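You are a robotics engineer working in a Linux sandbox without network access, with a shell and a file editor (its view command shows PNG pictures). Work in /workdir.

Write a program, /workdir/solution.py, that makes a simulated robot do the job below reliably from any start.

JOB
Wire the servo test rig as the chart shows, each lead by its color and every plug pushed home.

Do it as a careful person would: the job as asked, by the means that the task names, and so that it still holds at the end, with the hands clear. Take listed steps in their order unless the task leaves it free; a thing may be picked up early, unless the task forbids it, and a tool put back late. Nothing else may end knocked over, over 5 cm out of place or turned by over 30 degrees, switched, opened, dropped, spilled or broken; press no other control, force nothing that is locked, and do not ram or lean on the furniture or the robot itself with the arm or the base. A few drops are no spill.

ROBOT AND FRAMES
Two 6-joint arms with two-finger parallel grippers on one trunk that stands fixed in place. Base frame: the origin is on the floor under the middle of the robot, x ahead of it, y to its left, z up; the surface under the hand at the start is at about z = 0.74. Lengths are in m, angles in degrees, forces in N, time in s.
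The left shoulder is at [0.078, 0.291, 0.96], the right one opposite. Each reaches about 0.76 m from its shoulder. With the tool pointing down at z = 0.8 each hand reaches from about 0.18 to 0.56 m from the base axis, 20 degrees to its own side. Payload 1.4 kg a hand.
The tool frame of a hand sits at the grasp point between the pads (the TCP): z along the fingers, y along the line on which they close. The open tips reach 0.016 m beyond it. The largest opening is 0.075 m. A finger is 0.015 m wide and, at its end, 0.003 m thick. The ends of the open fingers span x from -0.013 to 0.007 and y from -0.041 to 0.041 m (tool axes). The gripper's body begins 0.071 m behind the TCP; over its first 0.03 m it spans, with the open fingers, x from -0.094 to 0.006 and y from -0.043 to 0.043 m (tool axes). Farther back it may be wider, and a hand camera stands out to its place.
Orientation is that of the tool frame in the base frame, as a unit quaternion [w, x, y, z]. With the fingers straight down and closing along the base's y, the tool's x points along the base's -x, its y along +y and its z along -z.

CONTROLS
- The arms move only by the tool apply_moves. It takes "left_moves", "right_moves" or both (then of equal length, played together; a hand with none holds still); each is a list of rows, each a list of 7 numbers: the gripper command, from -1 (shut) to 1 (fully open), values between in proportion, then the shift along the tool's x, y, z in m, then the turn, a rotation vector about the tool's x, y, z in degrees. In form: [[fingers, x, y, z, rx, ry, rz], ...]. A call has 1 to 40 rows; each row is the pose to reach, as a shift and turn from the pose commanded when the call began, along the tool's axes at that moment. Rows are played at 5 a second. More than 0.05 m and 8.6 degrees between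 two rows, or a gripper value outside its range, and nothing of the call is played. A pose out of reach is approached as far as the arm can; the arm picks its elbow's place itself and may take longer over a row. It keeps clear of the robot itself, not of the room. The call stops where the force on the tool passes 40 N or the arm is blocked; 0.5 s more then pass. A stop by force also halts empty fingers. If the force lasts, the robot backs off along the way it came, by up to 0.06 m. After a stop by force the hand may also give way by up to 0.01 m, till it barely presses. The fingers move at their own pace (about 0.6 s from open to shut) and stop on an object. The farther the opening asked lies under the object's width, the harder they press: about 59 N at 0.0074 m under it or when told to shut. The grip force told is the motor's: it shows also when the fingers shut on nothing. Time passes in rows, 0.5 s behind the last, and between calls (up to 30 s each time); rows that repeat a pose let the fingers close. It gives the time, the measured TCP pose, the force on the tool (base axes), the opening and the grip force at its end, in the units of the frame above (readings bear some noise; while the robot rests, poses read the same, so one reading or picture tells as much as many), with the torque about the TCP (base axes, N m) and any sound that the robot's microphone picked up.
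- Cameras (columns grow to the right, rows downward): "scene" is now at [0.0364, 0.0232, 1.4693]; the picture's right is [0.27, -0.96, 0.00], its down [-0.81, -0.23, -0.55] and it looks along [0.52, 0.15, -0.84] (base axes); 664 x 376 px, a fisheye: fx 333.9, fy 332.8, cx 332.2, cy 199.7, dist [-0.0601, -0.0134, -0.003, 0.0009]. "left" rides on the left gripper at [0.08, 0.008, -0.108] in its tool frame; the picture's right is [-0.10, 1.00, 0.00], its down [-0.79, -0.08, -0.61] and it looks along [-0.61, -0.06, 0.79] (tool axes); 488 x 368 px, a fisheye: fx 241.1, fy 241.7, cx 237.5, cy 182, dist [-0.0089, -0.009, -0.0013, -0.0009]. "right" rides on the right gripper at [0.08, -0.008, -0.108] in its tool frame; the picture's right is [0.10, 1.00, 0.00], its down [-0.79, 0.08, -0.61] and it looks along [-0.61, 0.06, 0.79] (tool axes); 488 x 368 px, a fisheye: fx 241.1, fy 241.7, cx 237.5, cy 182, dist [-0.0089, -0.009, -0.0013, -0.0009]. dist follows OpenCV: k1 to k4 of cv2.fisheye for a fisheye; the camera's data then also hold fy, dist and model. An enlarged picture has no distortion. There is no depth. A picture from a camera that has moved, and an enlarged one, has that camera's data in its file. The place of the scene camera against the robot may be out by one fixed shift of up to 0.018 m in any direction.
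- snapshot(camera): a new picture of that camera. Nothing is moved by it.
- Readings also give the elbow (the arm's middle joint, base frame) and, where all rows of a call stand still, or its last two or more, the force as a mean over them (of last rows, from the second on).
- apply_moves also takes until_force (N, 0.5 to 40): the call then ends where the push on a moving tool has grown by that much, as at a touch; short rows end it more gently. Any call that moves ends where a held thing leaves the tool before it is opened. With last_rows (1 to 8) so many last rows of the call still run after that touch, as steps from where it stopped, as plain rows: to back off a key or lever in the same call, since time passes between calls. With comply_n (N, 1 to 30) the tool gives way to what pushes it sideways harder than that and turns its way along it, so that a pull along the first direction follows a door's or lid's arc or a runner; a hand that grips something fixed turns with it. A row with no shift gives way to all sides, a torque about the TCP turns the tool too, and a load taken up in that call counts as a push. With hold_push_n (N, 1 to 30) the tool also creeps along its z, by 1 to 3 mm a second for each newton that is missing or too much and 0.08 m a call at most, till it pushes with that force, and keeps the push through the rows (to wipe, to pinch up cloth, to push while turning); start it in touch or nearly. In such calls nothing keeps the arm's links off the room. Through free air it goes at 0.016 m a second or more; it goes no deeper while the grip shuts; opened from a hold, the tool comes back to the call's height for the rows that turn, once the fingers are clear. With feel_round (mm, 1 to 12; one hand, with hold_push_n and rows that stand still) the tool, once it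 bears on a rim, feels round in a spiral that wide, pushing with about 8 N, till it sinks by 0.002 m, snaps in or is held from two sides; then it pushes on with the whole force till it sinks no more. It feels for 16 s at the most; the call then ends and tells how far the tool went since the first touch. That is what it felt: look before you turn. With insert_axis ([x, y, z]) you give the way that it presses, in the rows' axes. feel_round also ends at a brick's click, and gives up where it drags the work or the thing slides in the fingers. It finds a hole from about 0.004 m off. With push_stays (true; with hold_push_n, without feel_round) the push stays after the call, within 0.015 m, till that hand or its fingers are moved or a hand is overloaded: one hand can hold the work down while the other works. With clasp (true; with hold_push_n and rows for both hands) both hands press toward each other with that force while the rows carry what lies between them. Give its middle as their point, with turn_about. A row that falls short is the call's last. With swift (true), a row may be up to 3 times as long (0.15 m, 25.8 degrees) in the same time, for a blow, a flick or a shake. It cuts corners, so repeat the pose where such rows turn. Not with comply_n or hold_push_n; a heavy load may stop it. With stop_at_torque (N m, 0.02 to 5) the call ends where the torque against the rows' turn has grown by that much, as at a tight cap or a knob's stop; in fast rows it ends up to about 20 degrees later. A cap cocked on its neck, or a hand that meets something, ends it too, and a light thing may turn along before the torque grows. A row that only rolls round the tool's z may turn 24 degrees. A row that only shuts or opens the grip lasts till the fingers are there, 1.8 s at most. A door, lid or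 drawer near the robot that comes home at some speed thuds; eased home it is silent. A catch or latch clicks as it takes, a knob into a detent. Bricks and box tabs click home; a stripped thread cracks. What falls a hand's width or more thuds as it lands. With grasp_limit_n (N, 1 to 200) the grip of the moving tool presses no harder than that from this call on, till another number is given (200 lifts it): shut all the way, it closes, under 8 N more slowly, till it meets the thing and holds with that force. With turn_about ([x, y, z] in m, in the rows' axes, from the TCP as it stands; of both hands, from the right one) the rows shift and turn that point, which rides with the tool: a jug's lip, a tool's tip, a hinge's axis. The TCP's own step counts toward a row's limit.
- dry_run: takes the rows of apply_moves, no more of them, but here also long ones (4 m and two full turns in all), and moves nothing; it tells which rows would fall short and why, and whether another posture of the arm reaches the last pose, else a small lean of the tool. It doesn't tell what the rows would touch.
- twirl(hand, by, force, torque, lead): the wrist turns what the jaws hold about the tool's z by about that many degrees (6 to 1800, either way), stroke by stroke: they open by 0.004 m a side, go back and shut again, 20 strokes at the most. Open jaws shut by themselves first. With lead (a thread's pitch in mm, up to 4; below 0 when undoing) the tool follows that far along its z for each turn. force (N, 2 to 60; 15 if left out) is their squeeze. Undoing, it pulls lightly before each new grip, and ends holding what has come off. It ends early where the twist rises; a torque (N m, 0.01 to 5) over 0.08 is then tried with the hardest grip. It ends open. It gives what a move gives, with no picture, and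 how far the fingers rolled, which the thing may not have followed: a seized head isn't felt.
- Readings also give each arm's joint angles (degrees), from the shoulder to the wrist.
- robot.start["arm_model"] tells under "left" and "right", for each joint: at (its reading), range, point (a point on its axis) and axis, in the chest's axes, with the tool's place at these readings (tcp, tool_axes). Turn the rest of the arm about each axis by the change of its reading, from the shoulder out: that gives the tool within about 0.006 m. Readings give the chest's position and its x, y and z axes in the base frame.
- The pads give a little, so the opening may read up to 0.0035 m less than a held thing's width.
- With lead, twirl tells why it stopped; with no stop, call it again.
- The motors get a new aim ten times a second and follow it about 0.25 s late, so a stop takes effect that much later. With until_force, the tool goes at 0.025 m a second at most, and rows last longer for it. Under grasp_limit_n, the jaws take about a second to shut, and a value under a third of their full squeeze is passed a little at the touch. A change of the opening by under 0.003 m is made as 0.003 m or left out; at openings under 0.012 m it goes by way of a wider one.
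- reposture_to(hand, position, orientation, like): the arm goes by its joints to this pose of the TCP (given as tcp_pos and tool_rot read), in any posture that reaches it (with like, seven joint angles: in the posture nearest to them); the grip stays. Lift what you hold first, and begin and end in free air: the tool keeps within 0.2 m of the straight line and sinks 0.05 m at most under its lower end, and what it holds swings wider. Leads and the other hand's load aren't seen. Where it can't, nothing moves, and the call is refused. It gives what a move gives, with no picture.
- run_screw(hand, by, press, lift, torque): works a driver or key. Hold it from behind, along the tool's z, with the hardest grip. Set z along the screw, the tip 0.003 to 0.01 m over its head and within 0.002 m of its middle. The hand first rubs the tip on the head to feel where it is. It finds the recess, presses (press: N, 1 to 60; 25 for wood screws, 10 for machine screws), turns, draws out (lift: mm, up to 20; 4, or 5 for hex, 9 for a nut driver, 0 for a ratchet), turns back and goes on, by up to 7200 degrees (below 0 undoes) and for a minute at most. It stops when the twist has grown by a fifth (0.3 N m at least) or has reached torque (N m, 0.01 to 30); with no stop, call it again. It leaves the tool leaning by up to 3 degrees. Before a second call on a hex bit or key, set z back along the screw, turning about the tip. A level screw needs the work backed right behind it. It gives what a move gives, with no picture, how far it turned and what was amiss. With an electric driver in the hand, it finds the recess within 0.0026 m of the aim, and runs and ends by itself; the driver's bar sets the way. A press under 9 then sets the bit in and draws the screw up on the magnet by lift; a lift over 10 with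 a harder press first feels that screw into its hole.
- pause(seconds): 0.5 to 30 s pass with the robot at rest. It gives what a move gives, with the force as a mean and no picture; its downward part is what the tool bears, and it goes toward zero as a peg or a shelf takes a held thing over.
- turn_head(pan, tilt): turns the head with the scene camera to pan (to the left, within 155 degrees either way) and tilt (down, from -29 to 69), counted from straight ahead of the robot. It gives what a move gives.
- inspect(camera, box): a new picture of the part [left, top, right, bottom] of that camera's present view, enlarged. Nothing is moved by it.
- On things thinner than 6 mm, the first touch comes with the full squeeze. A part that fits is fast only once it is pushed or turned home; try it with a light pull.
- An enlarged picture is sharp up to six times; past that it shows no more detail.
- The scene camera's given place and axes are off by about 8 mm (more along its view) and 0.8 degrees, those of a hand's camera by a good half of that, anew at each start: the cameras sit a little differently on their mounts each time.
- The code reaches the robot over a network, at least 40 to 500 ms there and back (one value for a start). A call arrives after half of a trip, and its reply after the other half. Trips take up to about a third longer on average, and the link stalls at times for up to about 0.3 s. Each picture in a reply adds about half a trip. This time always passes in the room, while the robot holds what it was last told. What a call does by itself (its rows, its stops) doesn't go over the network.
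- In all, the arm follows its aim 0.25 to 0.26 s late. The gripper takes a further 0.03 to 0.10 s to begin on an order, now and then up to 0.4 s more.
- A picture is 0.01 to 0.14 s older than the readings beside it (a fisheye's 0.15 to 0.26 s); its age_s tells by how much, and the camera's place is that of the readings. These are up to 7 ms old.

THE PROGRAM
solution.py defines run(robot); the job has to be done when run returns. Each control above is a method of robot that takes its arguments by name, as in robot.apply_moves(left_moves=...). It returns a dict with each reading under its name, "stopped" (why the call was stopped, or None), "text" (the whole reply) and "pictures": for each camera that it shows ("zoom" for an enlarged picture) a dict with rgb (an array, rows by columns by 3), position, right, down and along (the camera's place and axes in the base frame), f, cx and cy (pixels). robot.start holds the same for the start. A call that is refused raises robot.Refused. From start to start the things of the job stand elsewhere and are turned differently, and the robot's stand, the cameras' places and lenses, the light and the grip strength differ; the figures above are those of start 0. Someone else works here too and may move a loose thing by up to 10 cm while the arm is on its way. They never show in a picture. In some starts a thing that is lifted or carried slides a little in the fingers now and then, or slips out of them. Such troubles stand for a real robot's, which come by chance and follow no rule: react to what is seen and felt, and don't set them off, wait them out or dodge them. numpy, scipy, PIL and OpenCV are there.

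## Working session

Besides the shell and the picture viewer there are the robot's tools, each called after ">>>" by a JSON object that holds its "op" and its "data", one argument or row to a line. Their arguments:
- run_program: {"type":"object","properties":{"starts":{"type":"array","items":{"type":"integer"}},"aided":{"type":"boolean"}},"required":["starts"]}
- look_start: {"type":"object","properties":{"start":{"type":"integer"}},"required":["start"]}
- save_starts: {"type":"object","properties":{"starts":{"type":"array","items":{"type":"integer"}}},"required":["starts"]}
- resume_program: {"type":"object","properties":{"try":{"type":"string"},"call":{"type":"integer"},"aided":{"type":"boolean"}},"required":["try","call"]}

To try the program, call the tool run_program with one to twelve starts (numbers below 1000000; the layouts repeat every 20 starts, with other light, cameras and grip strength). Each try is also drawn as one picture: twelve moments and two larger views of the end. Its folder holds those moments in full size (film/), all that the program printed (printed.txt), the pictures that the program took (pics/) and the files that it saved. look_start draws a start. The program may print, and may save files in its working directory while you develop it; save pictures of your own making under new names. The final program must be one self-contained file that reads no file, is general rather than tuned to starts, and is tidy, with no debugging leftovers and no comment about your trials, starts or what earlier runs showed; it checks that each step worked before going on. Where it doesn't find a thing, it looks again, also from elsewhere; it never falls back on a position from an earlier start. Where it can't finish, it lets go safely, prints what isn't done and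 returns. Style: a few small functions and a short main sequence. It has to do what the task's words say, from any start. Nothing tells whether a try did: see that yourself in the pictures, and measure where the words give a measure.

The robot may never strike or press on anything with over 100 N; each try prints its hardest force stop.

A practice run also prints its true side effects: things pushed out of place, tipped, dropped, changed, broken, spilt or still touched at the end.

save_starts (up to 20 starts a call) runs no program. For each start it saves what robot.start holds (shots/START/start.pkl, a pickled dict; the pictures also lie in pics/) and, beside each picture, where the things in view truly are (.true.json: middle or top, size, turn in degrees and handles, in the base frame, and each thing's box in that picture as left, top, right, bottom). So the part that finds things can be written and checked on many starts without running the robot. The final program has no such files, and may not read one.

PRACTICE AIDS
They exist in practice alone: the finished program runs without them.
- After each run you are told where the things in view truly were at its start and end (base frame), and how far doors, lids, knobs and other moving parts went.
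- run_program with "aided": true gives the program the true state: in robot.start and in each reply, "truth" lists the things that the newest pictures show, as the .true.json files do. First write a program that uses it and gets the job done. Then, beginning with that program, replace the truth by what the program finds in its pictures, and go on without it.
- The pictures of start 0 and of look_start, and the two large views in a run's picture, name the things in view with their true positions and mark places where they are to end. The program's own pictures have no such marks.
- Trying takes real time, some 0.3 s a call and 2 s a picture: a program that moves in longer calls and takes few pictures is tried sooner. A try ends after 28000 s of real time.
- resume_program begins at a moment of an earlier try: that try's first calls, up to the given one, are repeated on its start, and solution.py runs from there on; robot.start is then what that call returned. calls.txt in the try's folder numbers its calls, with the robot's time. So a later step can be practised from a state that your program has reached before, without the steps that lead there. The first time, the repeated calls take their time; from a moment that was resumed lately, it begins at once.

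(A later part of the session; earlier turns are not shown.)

```bash
cd /workdir && cat src/g_hand.py
```

```text
# ---------------------------------------------------------------- handling plugs

def holding(lean, x):
    """The tool in a plug's frame, leaning so far, with its fingertips at x along the plug."""
    low = np.max(np.array([FINGER_BACK, FINGER[0][1]]) * np.sin(np.radians(lean)))
    return step(x, 0, low - 0.0033) @ leaning(lean) @ step(z=-FINGER[0][0])


HOLD = holding(32, -0.0055)             # for plugging in: the slanting fingers clear the devices
HOLDS = [HOLD] + [step(rz=turn) @ holding(lean, 0) for turn, lean in (
    (0, 8), (np.pi, 32), (np.pi, 8), (0, -18), (np.pi, -18))]
PAD_GIVE = 0.0011
HANG = 0.41                             # the height from which a lead hangs clear of the table


def unrolled(plug):
    return step(*plug[:3, 3], rz=heading(plug)) @ step(ry=-np.arcsin(plug[2, 0]))


def look_at(arm, plug, hold, wary):
    """Hover over a plug with the fingers half open; gives the plug's pose."""
    arm.opening = BODY_WIDTH[plug.colour] + 0.018
    above = step(z=0.05) @ plug.pose @ hold
    leans = (0.35, 0.17) if hold[2, 2] > -0.9 else ()
    hover = next((above @ step(ry=lean) for lean in leans if arm.reaches(above @ step(ry=lean))), above)
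    arm.move(step(z=0.1) @ hover, hover)
    return find_plug(arm.look(plug.pose[:3, 3], 24), plug.colour, plug.pose, wary)


def take(arm, colour, place, hold):
    """Bring the fingers round a plug and shut them; gives the tool's pose in its frame."""
    def miss():
        return as_step(inv(unrolled(place)) @ arm.tool @ inv(hold))

    arm.move(step(z=0.025) @ unrolled(place) @ hold)
    height = place[2, 3]
    for count in range(12):
        goal = step(z=0 if count else 0.007) @ unrolled(place) @ hold
        want = arm.joints_for(goal)
        with suppress(Setback):
            arm.approach(want, arm.joints_for(step(z=0.015) @ goal) - want)
        room = np.array([0.002, 0.003, 0.0016, 0.1, 0.1, 0.1]) * (1 + count / 15)
        if count % 4 == 0 or np.all(abs(miss()) < room):
            place = refind_plug(arm.look(place[:3, 3], 16), colour, place, height)
            dev_print('   pick miss', count, miss() * U)  # DEV
            if np.all(abs(miss()) < room):
                arm.grip(0)
                return step(*miss() * (1, 0, 1, 0, 1, 0)) @ hold        # the pads centre the plug
    raise Setback(f"the fingers do not get round the {colour} plug")


def pick(site, arm, plug, hold):
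    """Take hold of a loose plug; the more setbacks its lead has had, the less freely it needs to lie."""
    place = look_at(arm, plug, hold, max(1 - site.setbacks[plug.colour] / 10, 0))
    hold = take(arm, plug.colour, place, hold)
    dev_print('   width', arm.width); dev_truth(arm, plug.colour, arm.tool @ inv(hold))  # DEV
    if abs(arm.width + PAD_GIVE - BODY_WIDTH[plug.colour]) > 0.0012:
        on_side = abs(arm.width + PAD_GIVE - BODY_HEIGHT) < 0.0008
        raise (DeadEnd if on_side else Setback)(f"the {plug.colour} plug does not sit right in the fingers")
    arm.hold = hold


def pinch(arm, cable, hold):
    """Take hold of a cable, with the fingertips set lightly on the table."""
    arm.opening = 0.03
    goal = step(z=TABLE_Z - LYING_Z) @ cable.pose @ hold
    arm.move(step(z=0.15) @ goal @ step(ry=-0.2), step(z=0.03) @ goal)
    want = arm.joints_for(goal)
    arm.approach(want, arm.joints_for(step(z=0.015) @ goal) - want)
    arm.grip(0)
    dev_print('   pinched', arm.width, (arm.tool - goal)[:3, 3] * 1000)  # DEV
    if not 0.0015 < arm.width < 0.005:
        raise Setback(f"the {cable.colour} cable is not in the fingers")
    arm.hold = hold


def aloft(site, arm, x, y, height, turn=None):
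    """The tool so high over this point of the rig's frame, tipped up as the wrist needs it there.
    It points away from the shoulder, or as near to the given turn as the arm can."""
    place = site.rig @ step(np.clip(x, -0.16, -0.075), y)
    easy = arm.bearing(place)
    poses = [step(*place[:2, 3], TABLE_Z + height, rz=angle) @ leaning(20 + 125 * height)
             for angle in np.linspace(easy if turn is None else turn, easy, 7)]
    return next(filter(arm.reaches, poses), poses[-1])


def aloft_near(site, arm, x, y, height, turn=None):
    """The same, moved along the row towards the shoulder as far as the arm needs."""
    poses = (aloft(site, arm, x, nearer, height, turn) for nearer in np.linspace(y, site.local(step(*arm.pivots[0]))[1], 9))
    return next(filter(arm.reaches, poses), aloft(site, arm, x, y, height))


def carry(site, arm, goal):
    """Take the tool to a pose near by, just over the cables; the lead's other end stays where it is."""
    here, there = (np.minimum(site.local(place), (-0.11, np.inf)) for place in (arm.tool, goal))
    arm.move(step(z=0.03) @ arm.tool, aloft(site, arm, *0.8 * here + 0.2 * there, 0.11),
             aloft(site, arm, *there, 0.11), step(z=0.03) @ goal, goal, stride=0.025)


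def hoist(site, arm, foot):
    """Lift a lead till it hangs free, over the place where its other end lies."""
    x, y = site.local(foot)
    arm.glide(step(z=0.06) @ arm.tool, aloft_near(site, arm, x + 0.025, y, HANG, 0), stride=0.02)
    if arm.width < 0.0015:
        raise Setback("the lead has slipped out")


def landing(site, arm, spot, aside):
    """The way down to a spot for a hanging lead, whose other end is to touch down so far to the spot's left.
    Drawn a little back and aside, that end falls over the way that the cable is bent, and lies flat."""
    y = site.local(spot)[1]
    return [aloft(site, arm, x, y + share * aside, height, heading(spot)) for x, share, height in (
        (-0.08, 1, HANG), (-0.08, 1, 0.37), (-0.115, 0.6, 0.32), (-0.125, 0.3, 0.2), (-0.105, 0, 0.08))]


def land(site, arm, spot, aside):
    above, *down = landing(site, arm, spot, aside)
    arm.glide(above)
    dev_hang(site, arm, spot, aside, above)  # DEV
    arm.glide(*down, stride=0.015)


def lay_down(site, arm):
    """Lower the held plug onto the table, clear of the devices; nearer to the shoulder if the arm needs that."""
    plug = arm.tool @ inv(arm.hold)
    x, y, z = plug[:3, 3] + site.rig[:3, 0] * min(-0.07 - site.local(plug)[0], 0)
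    easier = np.array([0.38 - x, arm.pivots[0, 1] / 2 - y, -heading(arm.tool @ inv(HOLD))])
    for dx, dy, turn in np.outer((0, 0.15, 0.4, 1), easier):
        above, near, down = (step(x + dx, y + dy, height, rz=heading(plug) + turn) @ arm.hold
                             for height in (z, LYING_Z + 0.008, LYING_Z - 0.002))
        with suppress(Setback):
            if arm.reaches(down):
                arm.move(above, near, stride=0.02)
                arm.move(down, stride=0.004)
        if (arm.tool @ inv(arm.hold))[2, 3] < LYING_Z + 0.015 or arm.width < 0.0015:
            return


def let_go(site, arm):
    """Lay down what the hand holds, draw the fingers out along themselves, and park the arm."""
    if arm.hold is not None and arm.width > 0.0015:
        lay_down(site, arm)
        dev_print('   laid', (arm.tool @ inv(arm.hold))[:3, 3] * 1000)  # DEV
    arm.hold = None
    with suppress(Setback):
        arm.grip(min(arm.width + 0.012, FULL_OPENING))
    with suppress(Setback):
        arm.move(step(z=0.005) @ arm.tool @ step(z=-0.03), stride=0.015)
    for _ in range(3):
        x, y = site.local(arm.tool)
        up = step(z=0.11) @ arm.tool @ step(ry=-0.2)
        with suppress(Setback):
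            arm.move(up if arm.reaches(up) else aloft_near(site, arm, min(x, -0.11), y, 0.17))
        if arm.park():
            return


def over_table(site, arm, socket):
    """Two poses in front of a socket where the camera sees a held plug against the table."""
    places = [(site.home(socket) @ step(-back, 0, 0.04), lean) for back, lean in ((0.125, 10), (0.1, 4))]
    return [step(*place[:3, 3], rz=arm.bearing(place) / 2) @ leaning(lean) for place, lean in places]


class Insertion:
    """A held plug on its way into a socket."""
    SWING = np.radians(1.5)          # the last millimetres are a swing of the wrist alone

    def __init__(self, site, arm, socket):
        self.site, self.arm, self.socket, self.rig = site, arm, socket, site.rig
        self.colour = COLOUR_OF[socket]
        self.pin = PIN_LENGTH[self.colour]

    @property
    def mouth(self):
        return self.rig @ step(y=SOCKET_Y[self.socket])

    @property
    def tip(self):
        """The pin's tip in the tool's frame."""
        return inv(self.arm.hold) @ step(x=BODY_LENGTH / 2 + self.pin)

    @property
    def depth(self):
        return self.offset(self.arm.q)[0]

    def tool_at(self, offset):
        """The tool's pose that puts the pin's tip at this offset from the socket's mouth."""
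        return self.mouth @ step(*offset) @ inv(self.tip)

    def offset(self, q):
        """The pin's tip from the socket's mouth at these motor angles."""
        return (inv(self.mouth) @ self.arm.forward(q + self.arm.zero_error)[0] @ self.tip)[:3, 3]

    def check_hold(self):
        """See how the plug sits in the fingers, against two backgrounds."""
        arm, views = self.arm, []
        for goal in over_table(self.site, arm, self.socket):
            arm.move(goal)
            views.append(arm.look(transform(arm.tool @ inv(arm.hold), (0, 0, 0)), 15))
        if arm.width < 0.01:
            raise Setback(f"the {self.colour} plug has slipped out")
        hold = find_hold(views, self.colour, arm.hold)
        dev_print('   hold', as_step(hold @ inv(HOLD)) * U, arm.width); dev_truth(arm, self.colour, arm.tool @ inv(hold))  # DEV
        if np.any(abs(as_step(hold @ inv(HOLD))) > (0.007, 0.003, 0.005, 0.1, 0.17, 0.1)):
            raise Setback(f"the {self.colour} plug has slid in the fingers")
        arm.hold = hold

    def hidden(self, view):
        """The part of the picture that fingers and plugs cover."""
        box = lattice(np.eye(4), (1, 1, 1), 2)
        body, pin = box * (0.017, 0.009, 0.0075), box * (0.001, 0.006, 0.004)
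        held = np.r_[transform(inv(self.arm.hold), body), transform(self.tip, pin)]
        seated = [box * (0.016, 0.008, 0.0065) + (-0.016, SOCKET_Y[socket], 0) for socket in self.site.seated]
        hand = cv2.dilate(view.outline(view.tool, finger_solids(view.width) + [held]), np.ones((7, 7)))
        return hand | view.outline(self.rig, seated)

    def look(self):
        """Find the socket anew."""
        view = self.arm.look(transform(self.arm.tool @ self.tip, (-0.01, 0, 0)), 23)
        hidden = self.hidden(view)
        rig, count = fit_rig(view, self.rig, (0.002, 0.004), (0.003, 0.002, 0.001, 0.001), hidden)
        better = sight_rig(view, self.rig, 0.005, hidden, max(count, 4) + 4)
        if better is not None: dev_print('   BETTER', as_step(inv(rig @ step(y=SOCKET_Y[self.socket])) @ better @ step(y=SOCKET_Y[self.socket])) * U)  # DEV
        self.rig = better if better is not None else rig if count >= 4 else self.rig
        dev_print('   tip', self.offset(self.arm.q) * 1000); dev_rig(view, self.rig, self.colour, self.arm.tool @ inv(self.arm.hold), self.socket)  # DEV

    def face(self):
        """Go in front of the socket and find the rig on the way."""
        for back, up in ((0.06, 0.015), (0.03, 0.003)):
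            self.arm.move(self.tool_at((-back, 0, up)))
            view = self.arm.look(self.arm.tool[:3, 3], 36)
            seen = sight_rig(view, self.rig, 0.01 if self.rig is self.site.rig else 0.005, self.hidden(view), 7)
            self.rig = self.rig if seen is None else seen
            dev_rig(view, self.rig, self.colour, self.arm.tool @ inv(self.arm.hold), self.socket)  # DEV
        if self.rig is self.site.rig:
            raise Setback("the sockets do not show")

    def touch(self):
        """The motor angles at which the wrist's swing brings the pin to the plate."""
        swing = self.SWING * np.eye(6)[Arm.WRIST]
        near, far = self.offset(self.arm.q - swing)[0], self.depth
        return self.arm.q + swing * far / (near - far)

    def stand_off(self, aim, swing):
        """Stand so that a swing of this size would bring the pin to a point of the plate."""
        want = self.arm.joints_for(self.tool_at((0, *aim)))
        back = self.arm.joints_for(self.tool_at((-0.02, *aim))) - want
        want[Arm.WRIST] += swing
        back[Arm.WRIST] = self.SWING
        self.arm.approach(want, back)
        dev_print('   line', np.degrees(want - self.arm.q), 'hit', self.offset(self.touch())[1:] * 1000)  # DEV

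    def swing(self, beyond):
        """Swing the pin to the plate, and aim so many radians farther; gives the point that it meets."""
        arm, touch = self.arm, self.touch()
        point, end = self.offset(touch), arm.q_aim + touch - arm.q - beyond * np.eye(6)[Arm.WRIST]
        arm.play(list(np.linspace(arm.q_aim, end, 4)[1:]))
        dev_print('   swung to', point * 1000)  # DEV
        return point

    def feel_plate(self):
        """Touch the plate above the hole. That tells the pin's distance from the camera, which no picture does."""
        self.stand_off((0, 0.008), 2 * self.SWING)
        self.swing(1.7 * self.SWING)
        self.look()
        dev_print('   FELT', self.arm.side, self.colour, self.offset(self.arm.q) * 1000)  # DEV
        ray = (self.tip - self.arm.mount)[:3, 3]
        ray *= self.depth / (inv(self.mouth) @ self.arm.tool)[0, :3].dot(ray)
        if norm(ray) > 0.009:
            raise Setback(f"the {self.colour} plug does not meet the plate")
        self.arm.hold = self.arm.hold @ step(*ray)

    def line_up(self, aim):
        """Stand so that the swing will meet this point of the plate."""
        def good():
            return np.all(abs(self.offset(self.touch())[1:] - aim) < np.array([0.0006, 0.0008]) * (1 + count / 10))

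        for count in range(15):
            self.stand_off(aim, self.SWING)
            if good():
                self.look()
                if good():
                    return
        raise Setback(f"the {self.colour} plug does not line up")

    def pressing(self, offset, force):
        """Motor aims with which the soft joints press the pin straight in."""
        q = self.arm.joints_for(self.tool_at(offset))
        tool, jac = self.arm.forward(q + self.arm.zero_error)
        push, lever = force * self.rig[:3, 0], transform(self.mouth, offset) - tool[:3, 3]
        way = np.sign(self.arm.joints_for(self.tool_at(np.add(offset, (0.002, 0, 0)))) - q)
        return q + jac.T @ np.r_[push, np.cross(lever, push)] / Arm.STIFFNESS + 0.7 * way * Arm.FRICTION

    def press(self, start, most):
        """Press the pin on from there, harder and harder, and ease off; tells whether the plug snapped home."""
        arm, (x, y, z) = self.arm, np.minimum(start, self.pin)
        ramp = [(np.interp(force, (2, most), (x, self.pin + 0.002)), force) for force in np.arange(2, most + 1, 2)]
        ramp += [ramp[-1], (self.pin, 0.6 * most), (self.pin, 0.3 * most), (self.pin, 2)]
        arm.heard.discard("snap")
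        with suppress(Setback):
            arm.play([self.pressing((x, y, z), force) for x, force in ramp])
        dev_print('   pressed', most, self.offset(arm.q) * 1000, arm.heard); dev_truth(arm, self.colour, arm.tool @ inv(arm.hold))  # DEV
        self.look()
        dev_print('   RESULT', arm.side, self.colour, self.socket, most, 'snap' in arm.heard, 'aim', start[1:] * 1000, 'end', (self.offset(arm.q) - (self.pin, 0, 0)) * 1000)  # DEV
        return "snap" in arm.heard

    def press_home(self, start):
        """Press; where the pin sticks in the hole, it tells how the plug is tilted: set that right and press again."""
        if self.press(start, 26):
            return True
        for _ in range(2):
            depth, _, rise = self.offset(self.arm.q)
            if not 0.003 < depth < self.pin + 0.003 or abs(rise) > 0.005:
                break
            self.arm.hold = nodding(-np.clip(rise / 0.035, -0.08, 0.08)) @ self.arm.hold
            if self.press(self.offset(self.arm.q), 30):
                return True
        return False

    def draw_back(self):
        """Pull the pin straight off the plate, or out of the socket."""
        x, y, z = self.offset(self.arm.q)
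        pulls = [(0.004, 4), (0.01, 8)] + [(0.01, 14), (0.015, 14)] * int(x > 0.003) + [(0.02, 8)]
        self.arm.play([self.pressing((x - back, y, z), -force) for back, force in pulls])
        self.arm.move(self.tool_at((-0.05, y, z + 0.01)))


def plug_in(site, arm, socket):
    """Put the plug that is held in front of a socket into it, till it snaps home."""
    job = Insertion(site, arm, socket)
    site.wired.discard(socket)
    for aim in ((0, 0.0003), (0, 0.0003), (0, 0.0018), (0, -0.0012)):
        job.check_hold()
        job.face()
        job.feel_plate()
        job.line_up(aim)
        if job.press_home(job.swing(0.3 * job.SWING)):
            site.wired.add(socket)
            arm.hold = None
            return
        job.draw_back()
    raise Setback(f"the {job.colour} plug does not go in")


def pull_out(site, arm, socket):
    """Take hold of a plug that sits in its socket, and draw it out."""
    job = Insertion(site, arm, socket)
    place = look_at(arm, Plug(job.colour, site.home(socket) @ step(x=-0.002), 1), HOLD, 0)
    if np.any(abs(as_step(inv(site.home(socket)) @ place)) > (0.018, 0.007, 0.01, 0.3, 0.3, 0.2)):
        raise Setback(f"the {job.colour} plug is not in its socket")
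    arm.hold = take(arm, job.colour, place, step(x=-0.001) @ HOLD)
    job.look()
    site.wired.discard(socket)
    job.draw_back()
    arm.heard.discard("pop")
```

```bash
cd /workdir && cat src/h_plan.py src/z_dev.py
```

```text
# ---------------------------------------------------------------- ways to move a lead

def ends_of(site, colour):
    """This lead's loose plugs from left to right."""
    return sorted((plug for plug in site.loose if plug.colour == colour), key=lambda plug: -site.local(plug.pose)[1])


def partner_of(site, plug):
    return next((other for other in ends_of(site, plug.colour) if other is not plug), None)


def failed(site, plug):
    """How often it has failed to move this plug from where it lies."""
    return sum(other.colour == plug.colour and apart(other.pose, plug.pose) < 0.025 for other in site.failures)


def crowding(site, place, colour, wanted):
    """How much less room than is wanted the other leads leave a plug here."""
    return max(wanted - site.room(place, set(CHART) - {colour}), 0)


def on_table(site, x, y, turn=0.0):
    return site.rig @ step(x, y, LYING_Z - SOCKET_Z, rz=turn)


def can_hold(site, arm, place, hold):
    """Whether an arm can take a plug here, even if it lies a little otherwise than it seems to."""
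    others = [step(*shift) @ place @ step(rz=turn) @ hold for shift, turn in (
        ((0, 0, 0.055), 0), ((-0.012, 0.005, 0), 0.1), ((-0.012, -0.005, 0), -0.1))]
    return site.clears(place @ hold) and arm.reaches(place @ hold, *others)


def takers(site, socket):
    """The arms that can press a plug into this socket, the best first; after many setbacks, the other one."""
    home = site.home(socket)
    needed = [step(x, y, z) @ home @ HOLD for x, z in ((0.012, 0), (0, 0.055), (-0.08, 0.015)) for y in (-0.01, 0.01)]
    arms = [arm for arm in site.arms if arm.reaches(*needed, *over_table(site, arm, socket))]
    arms.sort(key=lambda arm: abs(arm.bearing(home)))
    return arms[::-1] if site.setbacks[COLOUR_OF[socket]] // 4 % 2 else arms


def must_hang(site, plug, goal):
    """Whether the lead has to be hoisted: its other end is neither in a socket nor lies handy near the goal."""
    partner = partner_of(site, plug)
    if site.seated & set(CHART[plug.colour]):
        return False
    return partner is None or failed(site, partner) >= 3 or apart(partner.pose, goal) > 0.24


def side_of(site, plug):
    """1 if the cable bends to this plug's left, else -1. Where that is in doubt, both are tried in turn."""
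    partner, turns = partner_of(site, plug), (-1) ** site.resets[plug.colour]
    if partner is None:
        return turns
    return (1 if (inv(plug.pose) @ partner.pose)[1, 3] > 0 else -1) * (turns if failed(site, partner) >= 3 else 1)


def touchdowns(site, colour, y, side):
    """How far aside of y a hanging lead's other end may touch down, with a cost for what it would lie on."""
    return sorted((10 * crowding(site, on_table(site, -0.13, y + side * lies, side * 0.5), colour, 0.04)
                   + abs(aside - 0.11) / 2 + (abs(y + side * lies) > 0.55), side * aside)
                  for aside, lies in ((0.06, 0.075), (0.09, 0.09), (0.12, 0.105), (0.16, 0.14), (0.2, 0.175)))


def can_land(site, arm, spot, aside):
    """Whether the arm can lay a lead out so, without turning its other end towards the table's edge."""
    poses = landing(site, arm, spot, aside)
    return arm.reaches(*poses) and all(-0.7 < np.sign(aside) * heading(tool @ inv(leaning(0))) < 0.3 for tool in poses)


def touchdown(site, arm, colour, spot, side):
    """The best of the touchdowns that this arm can make, or None."""
    options = touchdowns(site, colour, site.local(spot)[1], side)
    return next((option for option in options if can_land(site, arm, spot, option[1])), None)


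def free_spots(site, plug, y):
    """Poses near y to lay this plug at, with their costs, the best first: on bare table, within its cable's reach."""
    others = [other.pose for other in site.loose if other is not plug]
    ends = [site.home(socket) for socket in site.seated & set(CHART[plug.colour])]
    spots = []
    for place in product((-0.075, -0.095, -0.125, -0.155), np.arange(-0.54, 0.541, 0.02)):
        spot = on_table(site, *place)
        cost = apart(spot, on_table(site, -0.095, y)) + 10 * crowding(site, spot, plug.colour, 0.03)
        if must_hang(site, plug, spot):
            cost += 0.02 + 0.3 * touchdowns(site, plug.colour, place[1], side_of(site, plug))[0][0]
        else:
            cost += 3 * max(0.02 - site.room(spot, [plug.colour]), 0)
        if all(apart(spot, other) > 0.05 for other in others) and all(apart(spot, end) < 0.3 for end in ends):
            spots += [(cost + 0.05 * abs(turn), spot @ step(rz=turn)) for turn in (0, 0.5, -0.5, 1, -1, 1.5, -1.5)]
    return sorted(spots, key=lambda entry: entry[0])[:600]


def transfer(site, plug, y, arms):
    """Lay a plug near y, so that one of these arms can then pick it up for plugging in."""
    spots, side, ways = free_spots(site, plug, y), side_of(site, plug), []
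    usable = cache(lambda index: any(can_hold(site, arm, spots[index][1], HOLD) for arm in arms))
    for arm, (rank, hold) in product(site.arms, enumerate(HOLDS)):
        for index, (cost, spot) in enumerate(spots if can_hold(site, arm, plug.pose, hold) else []):
            hangs = must_hang(site, plug, spot)
            if hangs and hold[0, 0] > 0 or not usable(index) or not can_hold(site, arm, spot, hold):
                continue
            down = touchdown(site, arm, plug.colour, spot, side) if hangs else (0, 0)
            if down:
                ways.append((cost + 0.03 * rank + 0.03 * abs(arm.bearing(plug.pose)), arm, hold, spot, down[1]))
                break
    if not ways:
        raise DeadEnd(f"no hand can move the {plug.colour} plug")
    _, arm, hold, spot, aside = sorted(ways, key=lambda way: way[0])[failed(site, plug) % len(ways)]
    dev_print('TRANSFER', plug.colour, site.local(plug.pose) * 1000, '->', site.local(spot) * 1000, round(np.degrees(heading(spot))), arm.side, [h is hold for h in HOLDS].index(True), aside)  # DEV
    with site.using(arm):
        pick(site, arm, plug, hold)
        bring(site, arm, plug, spot, aside, step(z=0.012) @ spot @ arm.hold)


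def bring(site, arm, plug, spot, aside, goal):
    """Take a plug that was just picked to a goal over this spot; with a touchdown aside, by way of a hoist."""
    if not aside:
        return carry(site, arm, goal)
    partner = partner_of(site, plug)
    site.resets[plug.colour] += partner is None or failed(site, partner) >= 3
    hoist(site, arm, (partner or plug).pose)
    site.forget(plug.colour)
    land(site, arm, spot, aside)
    arm.move(goal, stride=0.02)


def direct_way(site, plug, socket):
    """The cost, arm and touchdown for taking a plug straight to its socket, or None."""
    spot = on_table(site, -0.095, SOCKET_Y[socket])
    for arm in takers(site, socket):
        if can_hold(site, arm, plug.pose, HOLD):
            hangs = must_hang(site, plug, site.home(socket))
            down = touchdown(site, arm, plug.colour, spot, side_of(site, plug)) if hangs else (0, 0)
            if down:
                return down[0], arm, down[1]
    return None


def wire(site, plug, socket):
    """Bring a plug into its socket, or to where the socket's arm can take it."""
    site.begun, way = plug.colour, direct_way(site, plug, socket)
    if way is None or failed(site, plug) % 3 == 2:
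        return transfer(site, plug, SOCKET_Y[socket], takers(site, socket))
    _, arm, aside = way
    dev_print('WIRE', plug.colour, site.local(plug.pose) * 1000, '->', socket, arm.side, 'bearing', round(np.degrees(arm.bearing(site.home(socket)))), aside)  # DEV
    with site.using(arm):
        pick(site, arm, plug, HOLD)
        bring(site, arm, plug, on_table(site, -0.095, SOCKET_Y[socket]), aside, over_table(site, arm, socket)[0])
        plug_in(site, arm, socket)


def rewire(site, plug, socket):
    """Pull a plug out and put it in anew. If its lead's other end is loose, the lead is laid out anew on the way."""
    other, spot = sum(CHART[plug.colour]) - socket, on_table(site, -0.095, SOCKET_Y[socket])
    side = np.sign(other - socket) * -(-1) ** site.resets[plug.colour]
    for arm in takers(site, socket)[:1]:
        dev_print('PRESS', plug.colour, socket, arm.side)  # DEV
        with site.using(arm):
            pull_out(site, arm, socket)
            if other not in site.seated:
                down = touchdown(site, arm, plug.colour, spot, side) or (0, side * 0.06)
                site.resets[plug.colour] += 1
                hoist(site, arm, spot)
                site.forget(plug.colour)
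                land(site, arm, spot, down[1])
            plug_in(site, arm, socket)


def clear_stretch(site, colour):
    """A stretch of this lead's cable that lies by itself, far from its plugs; given as a plug's pose along it."""
    cells, stretches = site.MAP[site.distance[colour] == 0][:, :2], []
    for middle in cells[::3]:
        round_about = cells[norm(cells - middle, axis=1) < 0.016]
        if len(round_about) > 10 and -0.27 < middle[0] < -0.07:
            (across, along), axes = np.linalg.eigh(np.cov(round_about.T))
            cable = Plug(colour, on_table(site, *round_about.mean(0), np.arctan2(axes[1, 1], axes[0, 1])), 1)
            far = min([apart(cable.pose, plug.pose) for plug in ends_of(site, colour)], default=0)
            if across < along / 8:
                stretches.append((10 * crowding(site, cable.pose, colour, 0.025) - far + failed(site, cable) / 10, cable))
    return min(stretches, key=lambda entry: entry[0], default=(0, None))[1]


def shake_out(site, cable, y):
    """Lift a lead whose plugs cannot be taken by its cable, and let it down on the barest stretch of table near y."""
    def cost(side):
        return abs(side - y) / 10 + sum(crowding(site, on_table(site, -0.14, side + reach), cable.colour, 0.06)
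                                        for reach in (-0.14, -0.07, 0, 0, 0.07, 0.14))

    spots = [on_table(site, -0.14, side) for side in sorted(np.arange(-0.42, 0.43, 0.02), key=cost)]
    arms = sorted(site.arms, key=lambda arm: abs(arm.bearing(cable.pose)))
    for hold, arm, flip in product((HOLDS[1], HOLDS[4]), arms, (0, np.pi)):
        if can_hold(site, arm, cable.pose @ step(rz=flip), hold):
            for spot in spots:
                if can_hold(site, arm, spot, hold) and can_land(site, arm, spot, 0):
                    dev_print('SHAKE', cable.colour, site.local(cable.pose) * 1000, '->', site.local(spot) * 1000, arm.side)  # DEV
                    with site.using(arm):
                        pinch(arm, cable._replace(pose=cable.pose @ step(rz=flip)), hold)
                        hoist(site, arm, cable.pose)
                        site.forget(cable.colour)
                        land(site, arm, spot, 0)
                        return arm.move(step(z=0.012) @ spot @ hold)
    raise DeadEnd(f"no hand can take the {cable.colour} cable")


# ---------------------------------------------------------------- what to do next

Step = namedtuple("Step", "cost action plug target")


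def span_of(site, colour):
    """The least and the greatest y of a lead's loose plugs."""
    sides = [site.local(plug.pose)[1] for plug in ends_of(site, colour)]
    return np.array([min(sides), max(sides)])


def untouched(site):
    """The leads that lie on the table with neither end in a socket, from right to left."""
    leads = [colour for colour in CHART if ends_of(site, colour) and not site.seated & set(CHART[colour])]
    return sorted(leads, key=lambda colour: span_of(site, colour).mean())


def covers(site, colour):
    """How far other leads reach under where this one will lie."""
    left, right = SOCKET_Y[list(CHART[colour])] + (0.02, -0.02)
    spans = [span_of(site, other) + (-0.02, 0.02) for other in untouched(site) if other != colour]
    return sum(max(min(left, high) - max(right, low), 0) for low, high in spans)


def parking(site, colour):
    """Where a lead's plugs go, outer first, if it is the outermost, has to wait, and lies in another's way."""
    row = untouched(site)
    way = (row[-1:] == [colour]) - (row[:1] == [colour])
    edge = max((way * SOCKET_Y[socket] for other in row if other != colour for socket in CHART[other]), default=0)
    if edge < 0.3 or covers(site, colour) < 0.02 or min(way * span_of(site, colour)) > edge + 0.05:
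        return []
    *outer, inner = ends_of(site, colour)[::way]
    if outer and way * site.local(outer[0].pose)[1] > edge + 0.12:
        return [(inner, way * (edge + 0.08)), (outer[0], way * (edge + 0.19))]
    return [(plug, way * (edge + 0.16)) for plug in outer] + [(inner, way * (edge + 0.08))]


def urgency(site, colour):
    """Finish what is begun; then make room at the table's ends; then take the lead that covers least."""
    if colour == site.begun or site.seated & set(CHART[colour]):
        rank = 0
    elif colour not in untouched(site):
        rank = 4
    elif parking(site, colour):
        rank = 1
    else:
        trip = abs(SOCKET_Y[list(CHART[colour])].mean() - span_of(site, colour).mean())
        rank = 2 + 10 * covers(site, colour) + 2 * trip
    return rank + site.setbacks[colour] // 8 * 3


def wiring(site, colour):
    """A step for each loose plug of a lead. The end that has farther to go leads, so that the cable makes no loop."""
    sockets = [socket for socket in CHART[colour] if socket not in site.seated]
    for plug, socket in zip(ends_of(site, colour), sockets):
        trails = (SOCKET_Y[sockets].mean() > span_of(site, colour).mean()) != (socket == sockets[0])
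        way = direct_way(site, plug, socket)
        if must_hang(site, plug, site.home(socket)):
            yield Step(0.05 * trails + (way[0] if way else 0.25) + 4 * crowding(site, plug.pose, colour, 0.03),
                       wire, plug, socket)
        else:
            yield Step(0.7 * trails, wire, plug, socket)


def steps_for(site, colour):
    """What can be done for a lead: move a loose plug; failing that, take it by a seated one or by its cable."""
    seated = site.seated & set(CHART[colour])
    steps = [Step(0.9 if socket in site.wired else -1, rewire, Plug(colour, site.home(socket), 1), socket)
             for socket in seated if len(seated) == 1 or socket not in site.wired]
    parked = [] if colour == site.begun or colour not in untouched(site) else parking(site, colour)
    steps += [Step(0.5 * order, partial(transfer, arms=site.arms), *move) for order, move in enumerate(parked)]
    steps += [] if parked else wiring(site, colour)
    if not seated and all(failed(site, one.plug) >= 3 for one in steps) and (cable := clear_stretch(site, colour)):
        steps.append(Step(0.9, shake_out, cable, parked[0][1] if parked else SOCKET_Y[list(CHART[colour])].mean()))
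    return steps


def next_step(site):
    for colour in sorted({COLOUR_OF[socket] for socket in site.undone}, key=lambda colour: urgency(site, colour)):
        steps = steps_for(site, colour) if site.setbacks[colour] < 24 else []
        if steps:
            return min(steps, key=lambda one: one.cost + failed(site, one.plug) // 3)
    return None


def look_ahead(site):
    """Survey the table and choose the next step; where a plug is missed, the hands' cameras look for it too."""
    views = site.scene_views()
    site.survey(views)
    todo = next_step(site)
    colours = [todo.plug.colour] if todo else [COLOUR_OF[socket] for socket in site.undone]
    if any(len(ends_of(site, colour)) + len(site.seated & set(CHART[colour])) < 2 for colour in colours):
        site.survey(views + site.hand_views())
        todo = next_step(site)
    return todo


def wire_rig(site):
    """Look, take a step and look again, till every plug is home; gives the sockets where that is not so."""
    for steps_left in range(90, -1, -1):
        dev_step(site)  # DEV
        todo = look_ahead(site)
        if todo is None or not steps_left:
            return site.undone
        try:
            todo.action(site, todo.plug, todo.target)
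        except Setback as setback:
            dev_print('SETBACK', todo.plug.colour, setback)  # DEV
            site.setbacks[todo.plug.colour] += 1
            site.failures += [todo.plug] * setback.weight
        if sum(site.setbacks.values()) > 20 or steps_left < 40: return site.undone  # DEV


def run(robot):
    try:
        undone = wire_rig(Site(robot))
    except Setback as setback:
        print("Not done:", setback)
        return
    for socket in undone:
        print(f"Not done: no {COLOUR_OF[socket]} plug is home in socket {socket + 1} from the left")
    if not undone:
        print("All twelve plugs have snapped home and are seen in their sockets.")


# DEV helpers
import pickle, time
np.set_printoptions(precision=2, suppress=True, linewidth=200)
DEV = dict(views=[], tag='')
LOG = []
U = np.array([1000, 1000, 1000, 57.3, 57.3, 57.3])
def dev_print(*a):
    if not LOG: LOG.append(open('log.txt', 'w'))
    print(*a, file=LOG[0], flush=True)
def dev_move(arm):
    r = arm.reply
    extra = [l for l in r['text'].split('\n') if not l.startswith(('left_', 'right_', 'chest', 'head', 'time_s', 'left joints', 'right joints', 'stops so'))]
    if extra: dev_print('   !!', arm.side, r['time_s'], extra)
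    DEV['time'] = r['time_s']
def dev_view(arm, view):
    view.n = len(DEV['views'])
    d = dict(view.__dict__); d['rgb'] = cv2.imencode('.jpg', view.rgb.astype(np.uint8), [cv2.IMWRITE_JPEG_QUALITY, 98, cv2.IMWRITE_JPEG_SAMPLING_FACTOR, cv2.IMWRITE_JPEG_SAMPLING_FACTOR_444])[1]
    if arm is not None: d.update(side=arm.side, mount=arm.mount, zero=arm.zero_error, truth=arm.reply.get('truth'))
    d['tag'] = DEV['tag']; d['rig'] = DEV.get('rig'); d['time'] = DEV.get('time')
    DEV['views'].append(d)
def dev_plug(view, colour, plug, kind, score, share):
    dev_print('   %s #%d %s score %.2f share %.2f' % (kind, view.n, colour, score, share), plug[:3, 3] * 1000, as_step(step(rz=-heading(plug)) @ plug)[3:5] * 57.3, '%.1f' % np.degrees(heading(plug)))
    if view.n < len(DEV['views']): DEV['views'][view.n].update(plug=plug, colour=colour, kind=kind, dev=view.dev)
def dev_rig(view, rig, colour, plug, socket):
    if view.n < len(DEV['views']): DEV['views'][view.n].update(seen=rig, plug=plug, colour=colour, kind='rig', socket=socket)
def dev_approach(arm, want, way, back):
    DEV.setdefault('appr', []).append((arm.side, DEV.get('time'), want, way, back, arm.q_aim, arm.q, arm.opening))
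def dev_truth(arm, colour, plug):
    ts = [t for t in arm.reply.get('truth') or [] if t['name'] == colour + ' plug']
    if ts:
        t = min(ts, key=lambda t: norm(plug[:3, 3] - t['centre']))
        dev_print('   truth', np.array(t['centre']) * 1000, t['yaw'] + 90, t['tilt'], 'believed', transform(plug, ((PIN_LENGTH[colour] - SLEEVE_LENGTH) / 2, 0, 0)) * 1000)
def dev_step(site):
    dev_print('STEP t', DEV.get('time'), 'view', len(DEV['views']), 'wired', sorted(site.wired))
def dev_dump(): pickle.dump(DEV['views'], open('views.pkl', 'wb')); pickle.dump(DEV.get('appr'), open('appr.pkl', 'wb'))
_run = run
def run(robot):
    try:
        _run(robot)
    finally:
        dev_print('END t', DEV.get('time'))
        dev_dump()
def dev_hang(site, arm, spot, aside, above):
    dev_print('   LAND', arm.side, site.local(spot) * 1000, 'aside', round(aside * 1000), 'heading', round(np.degrees(heading(above @ inv(leaning(20 + 125 * HANG))))))
```

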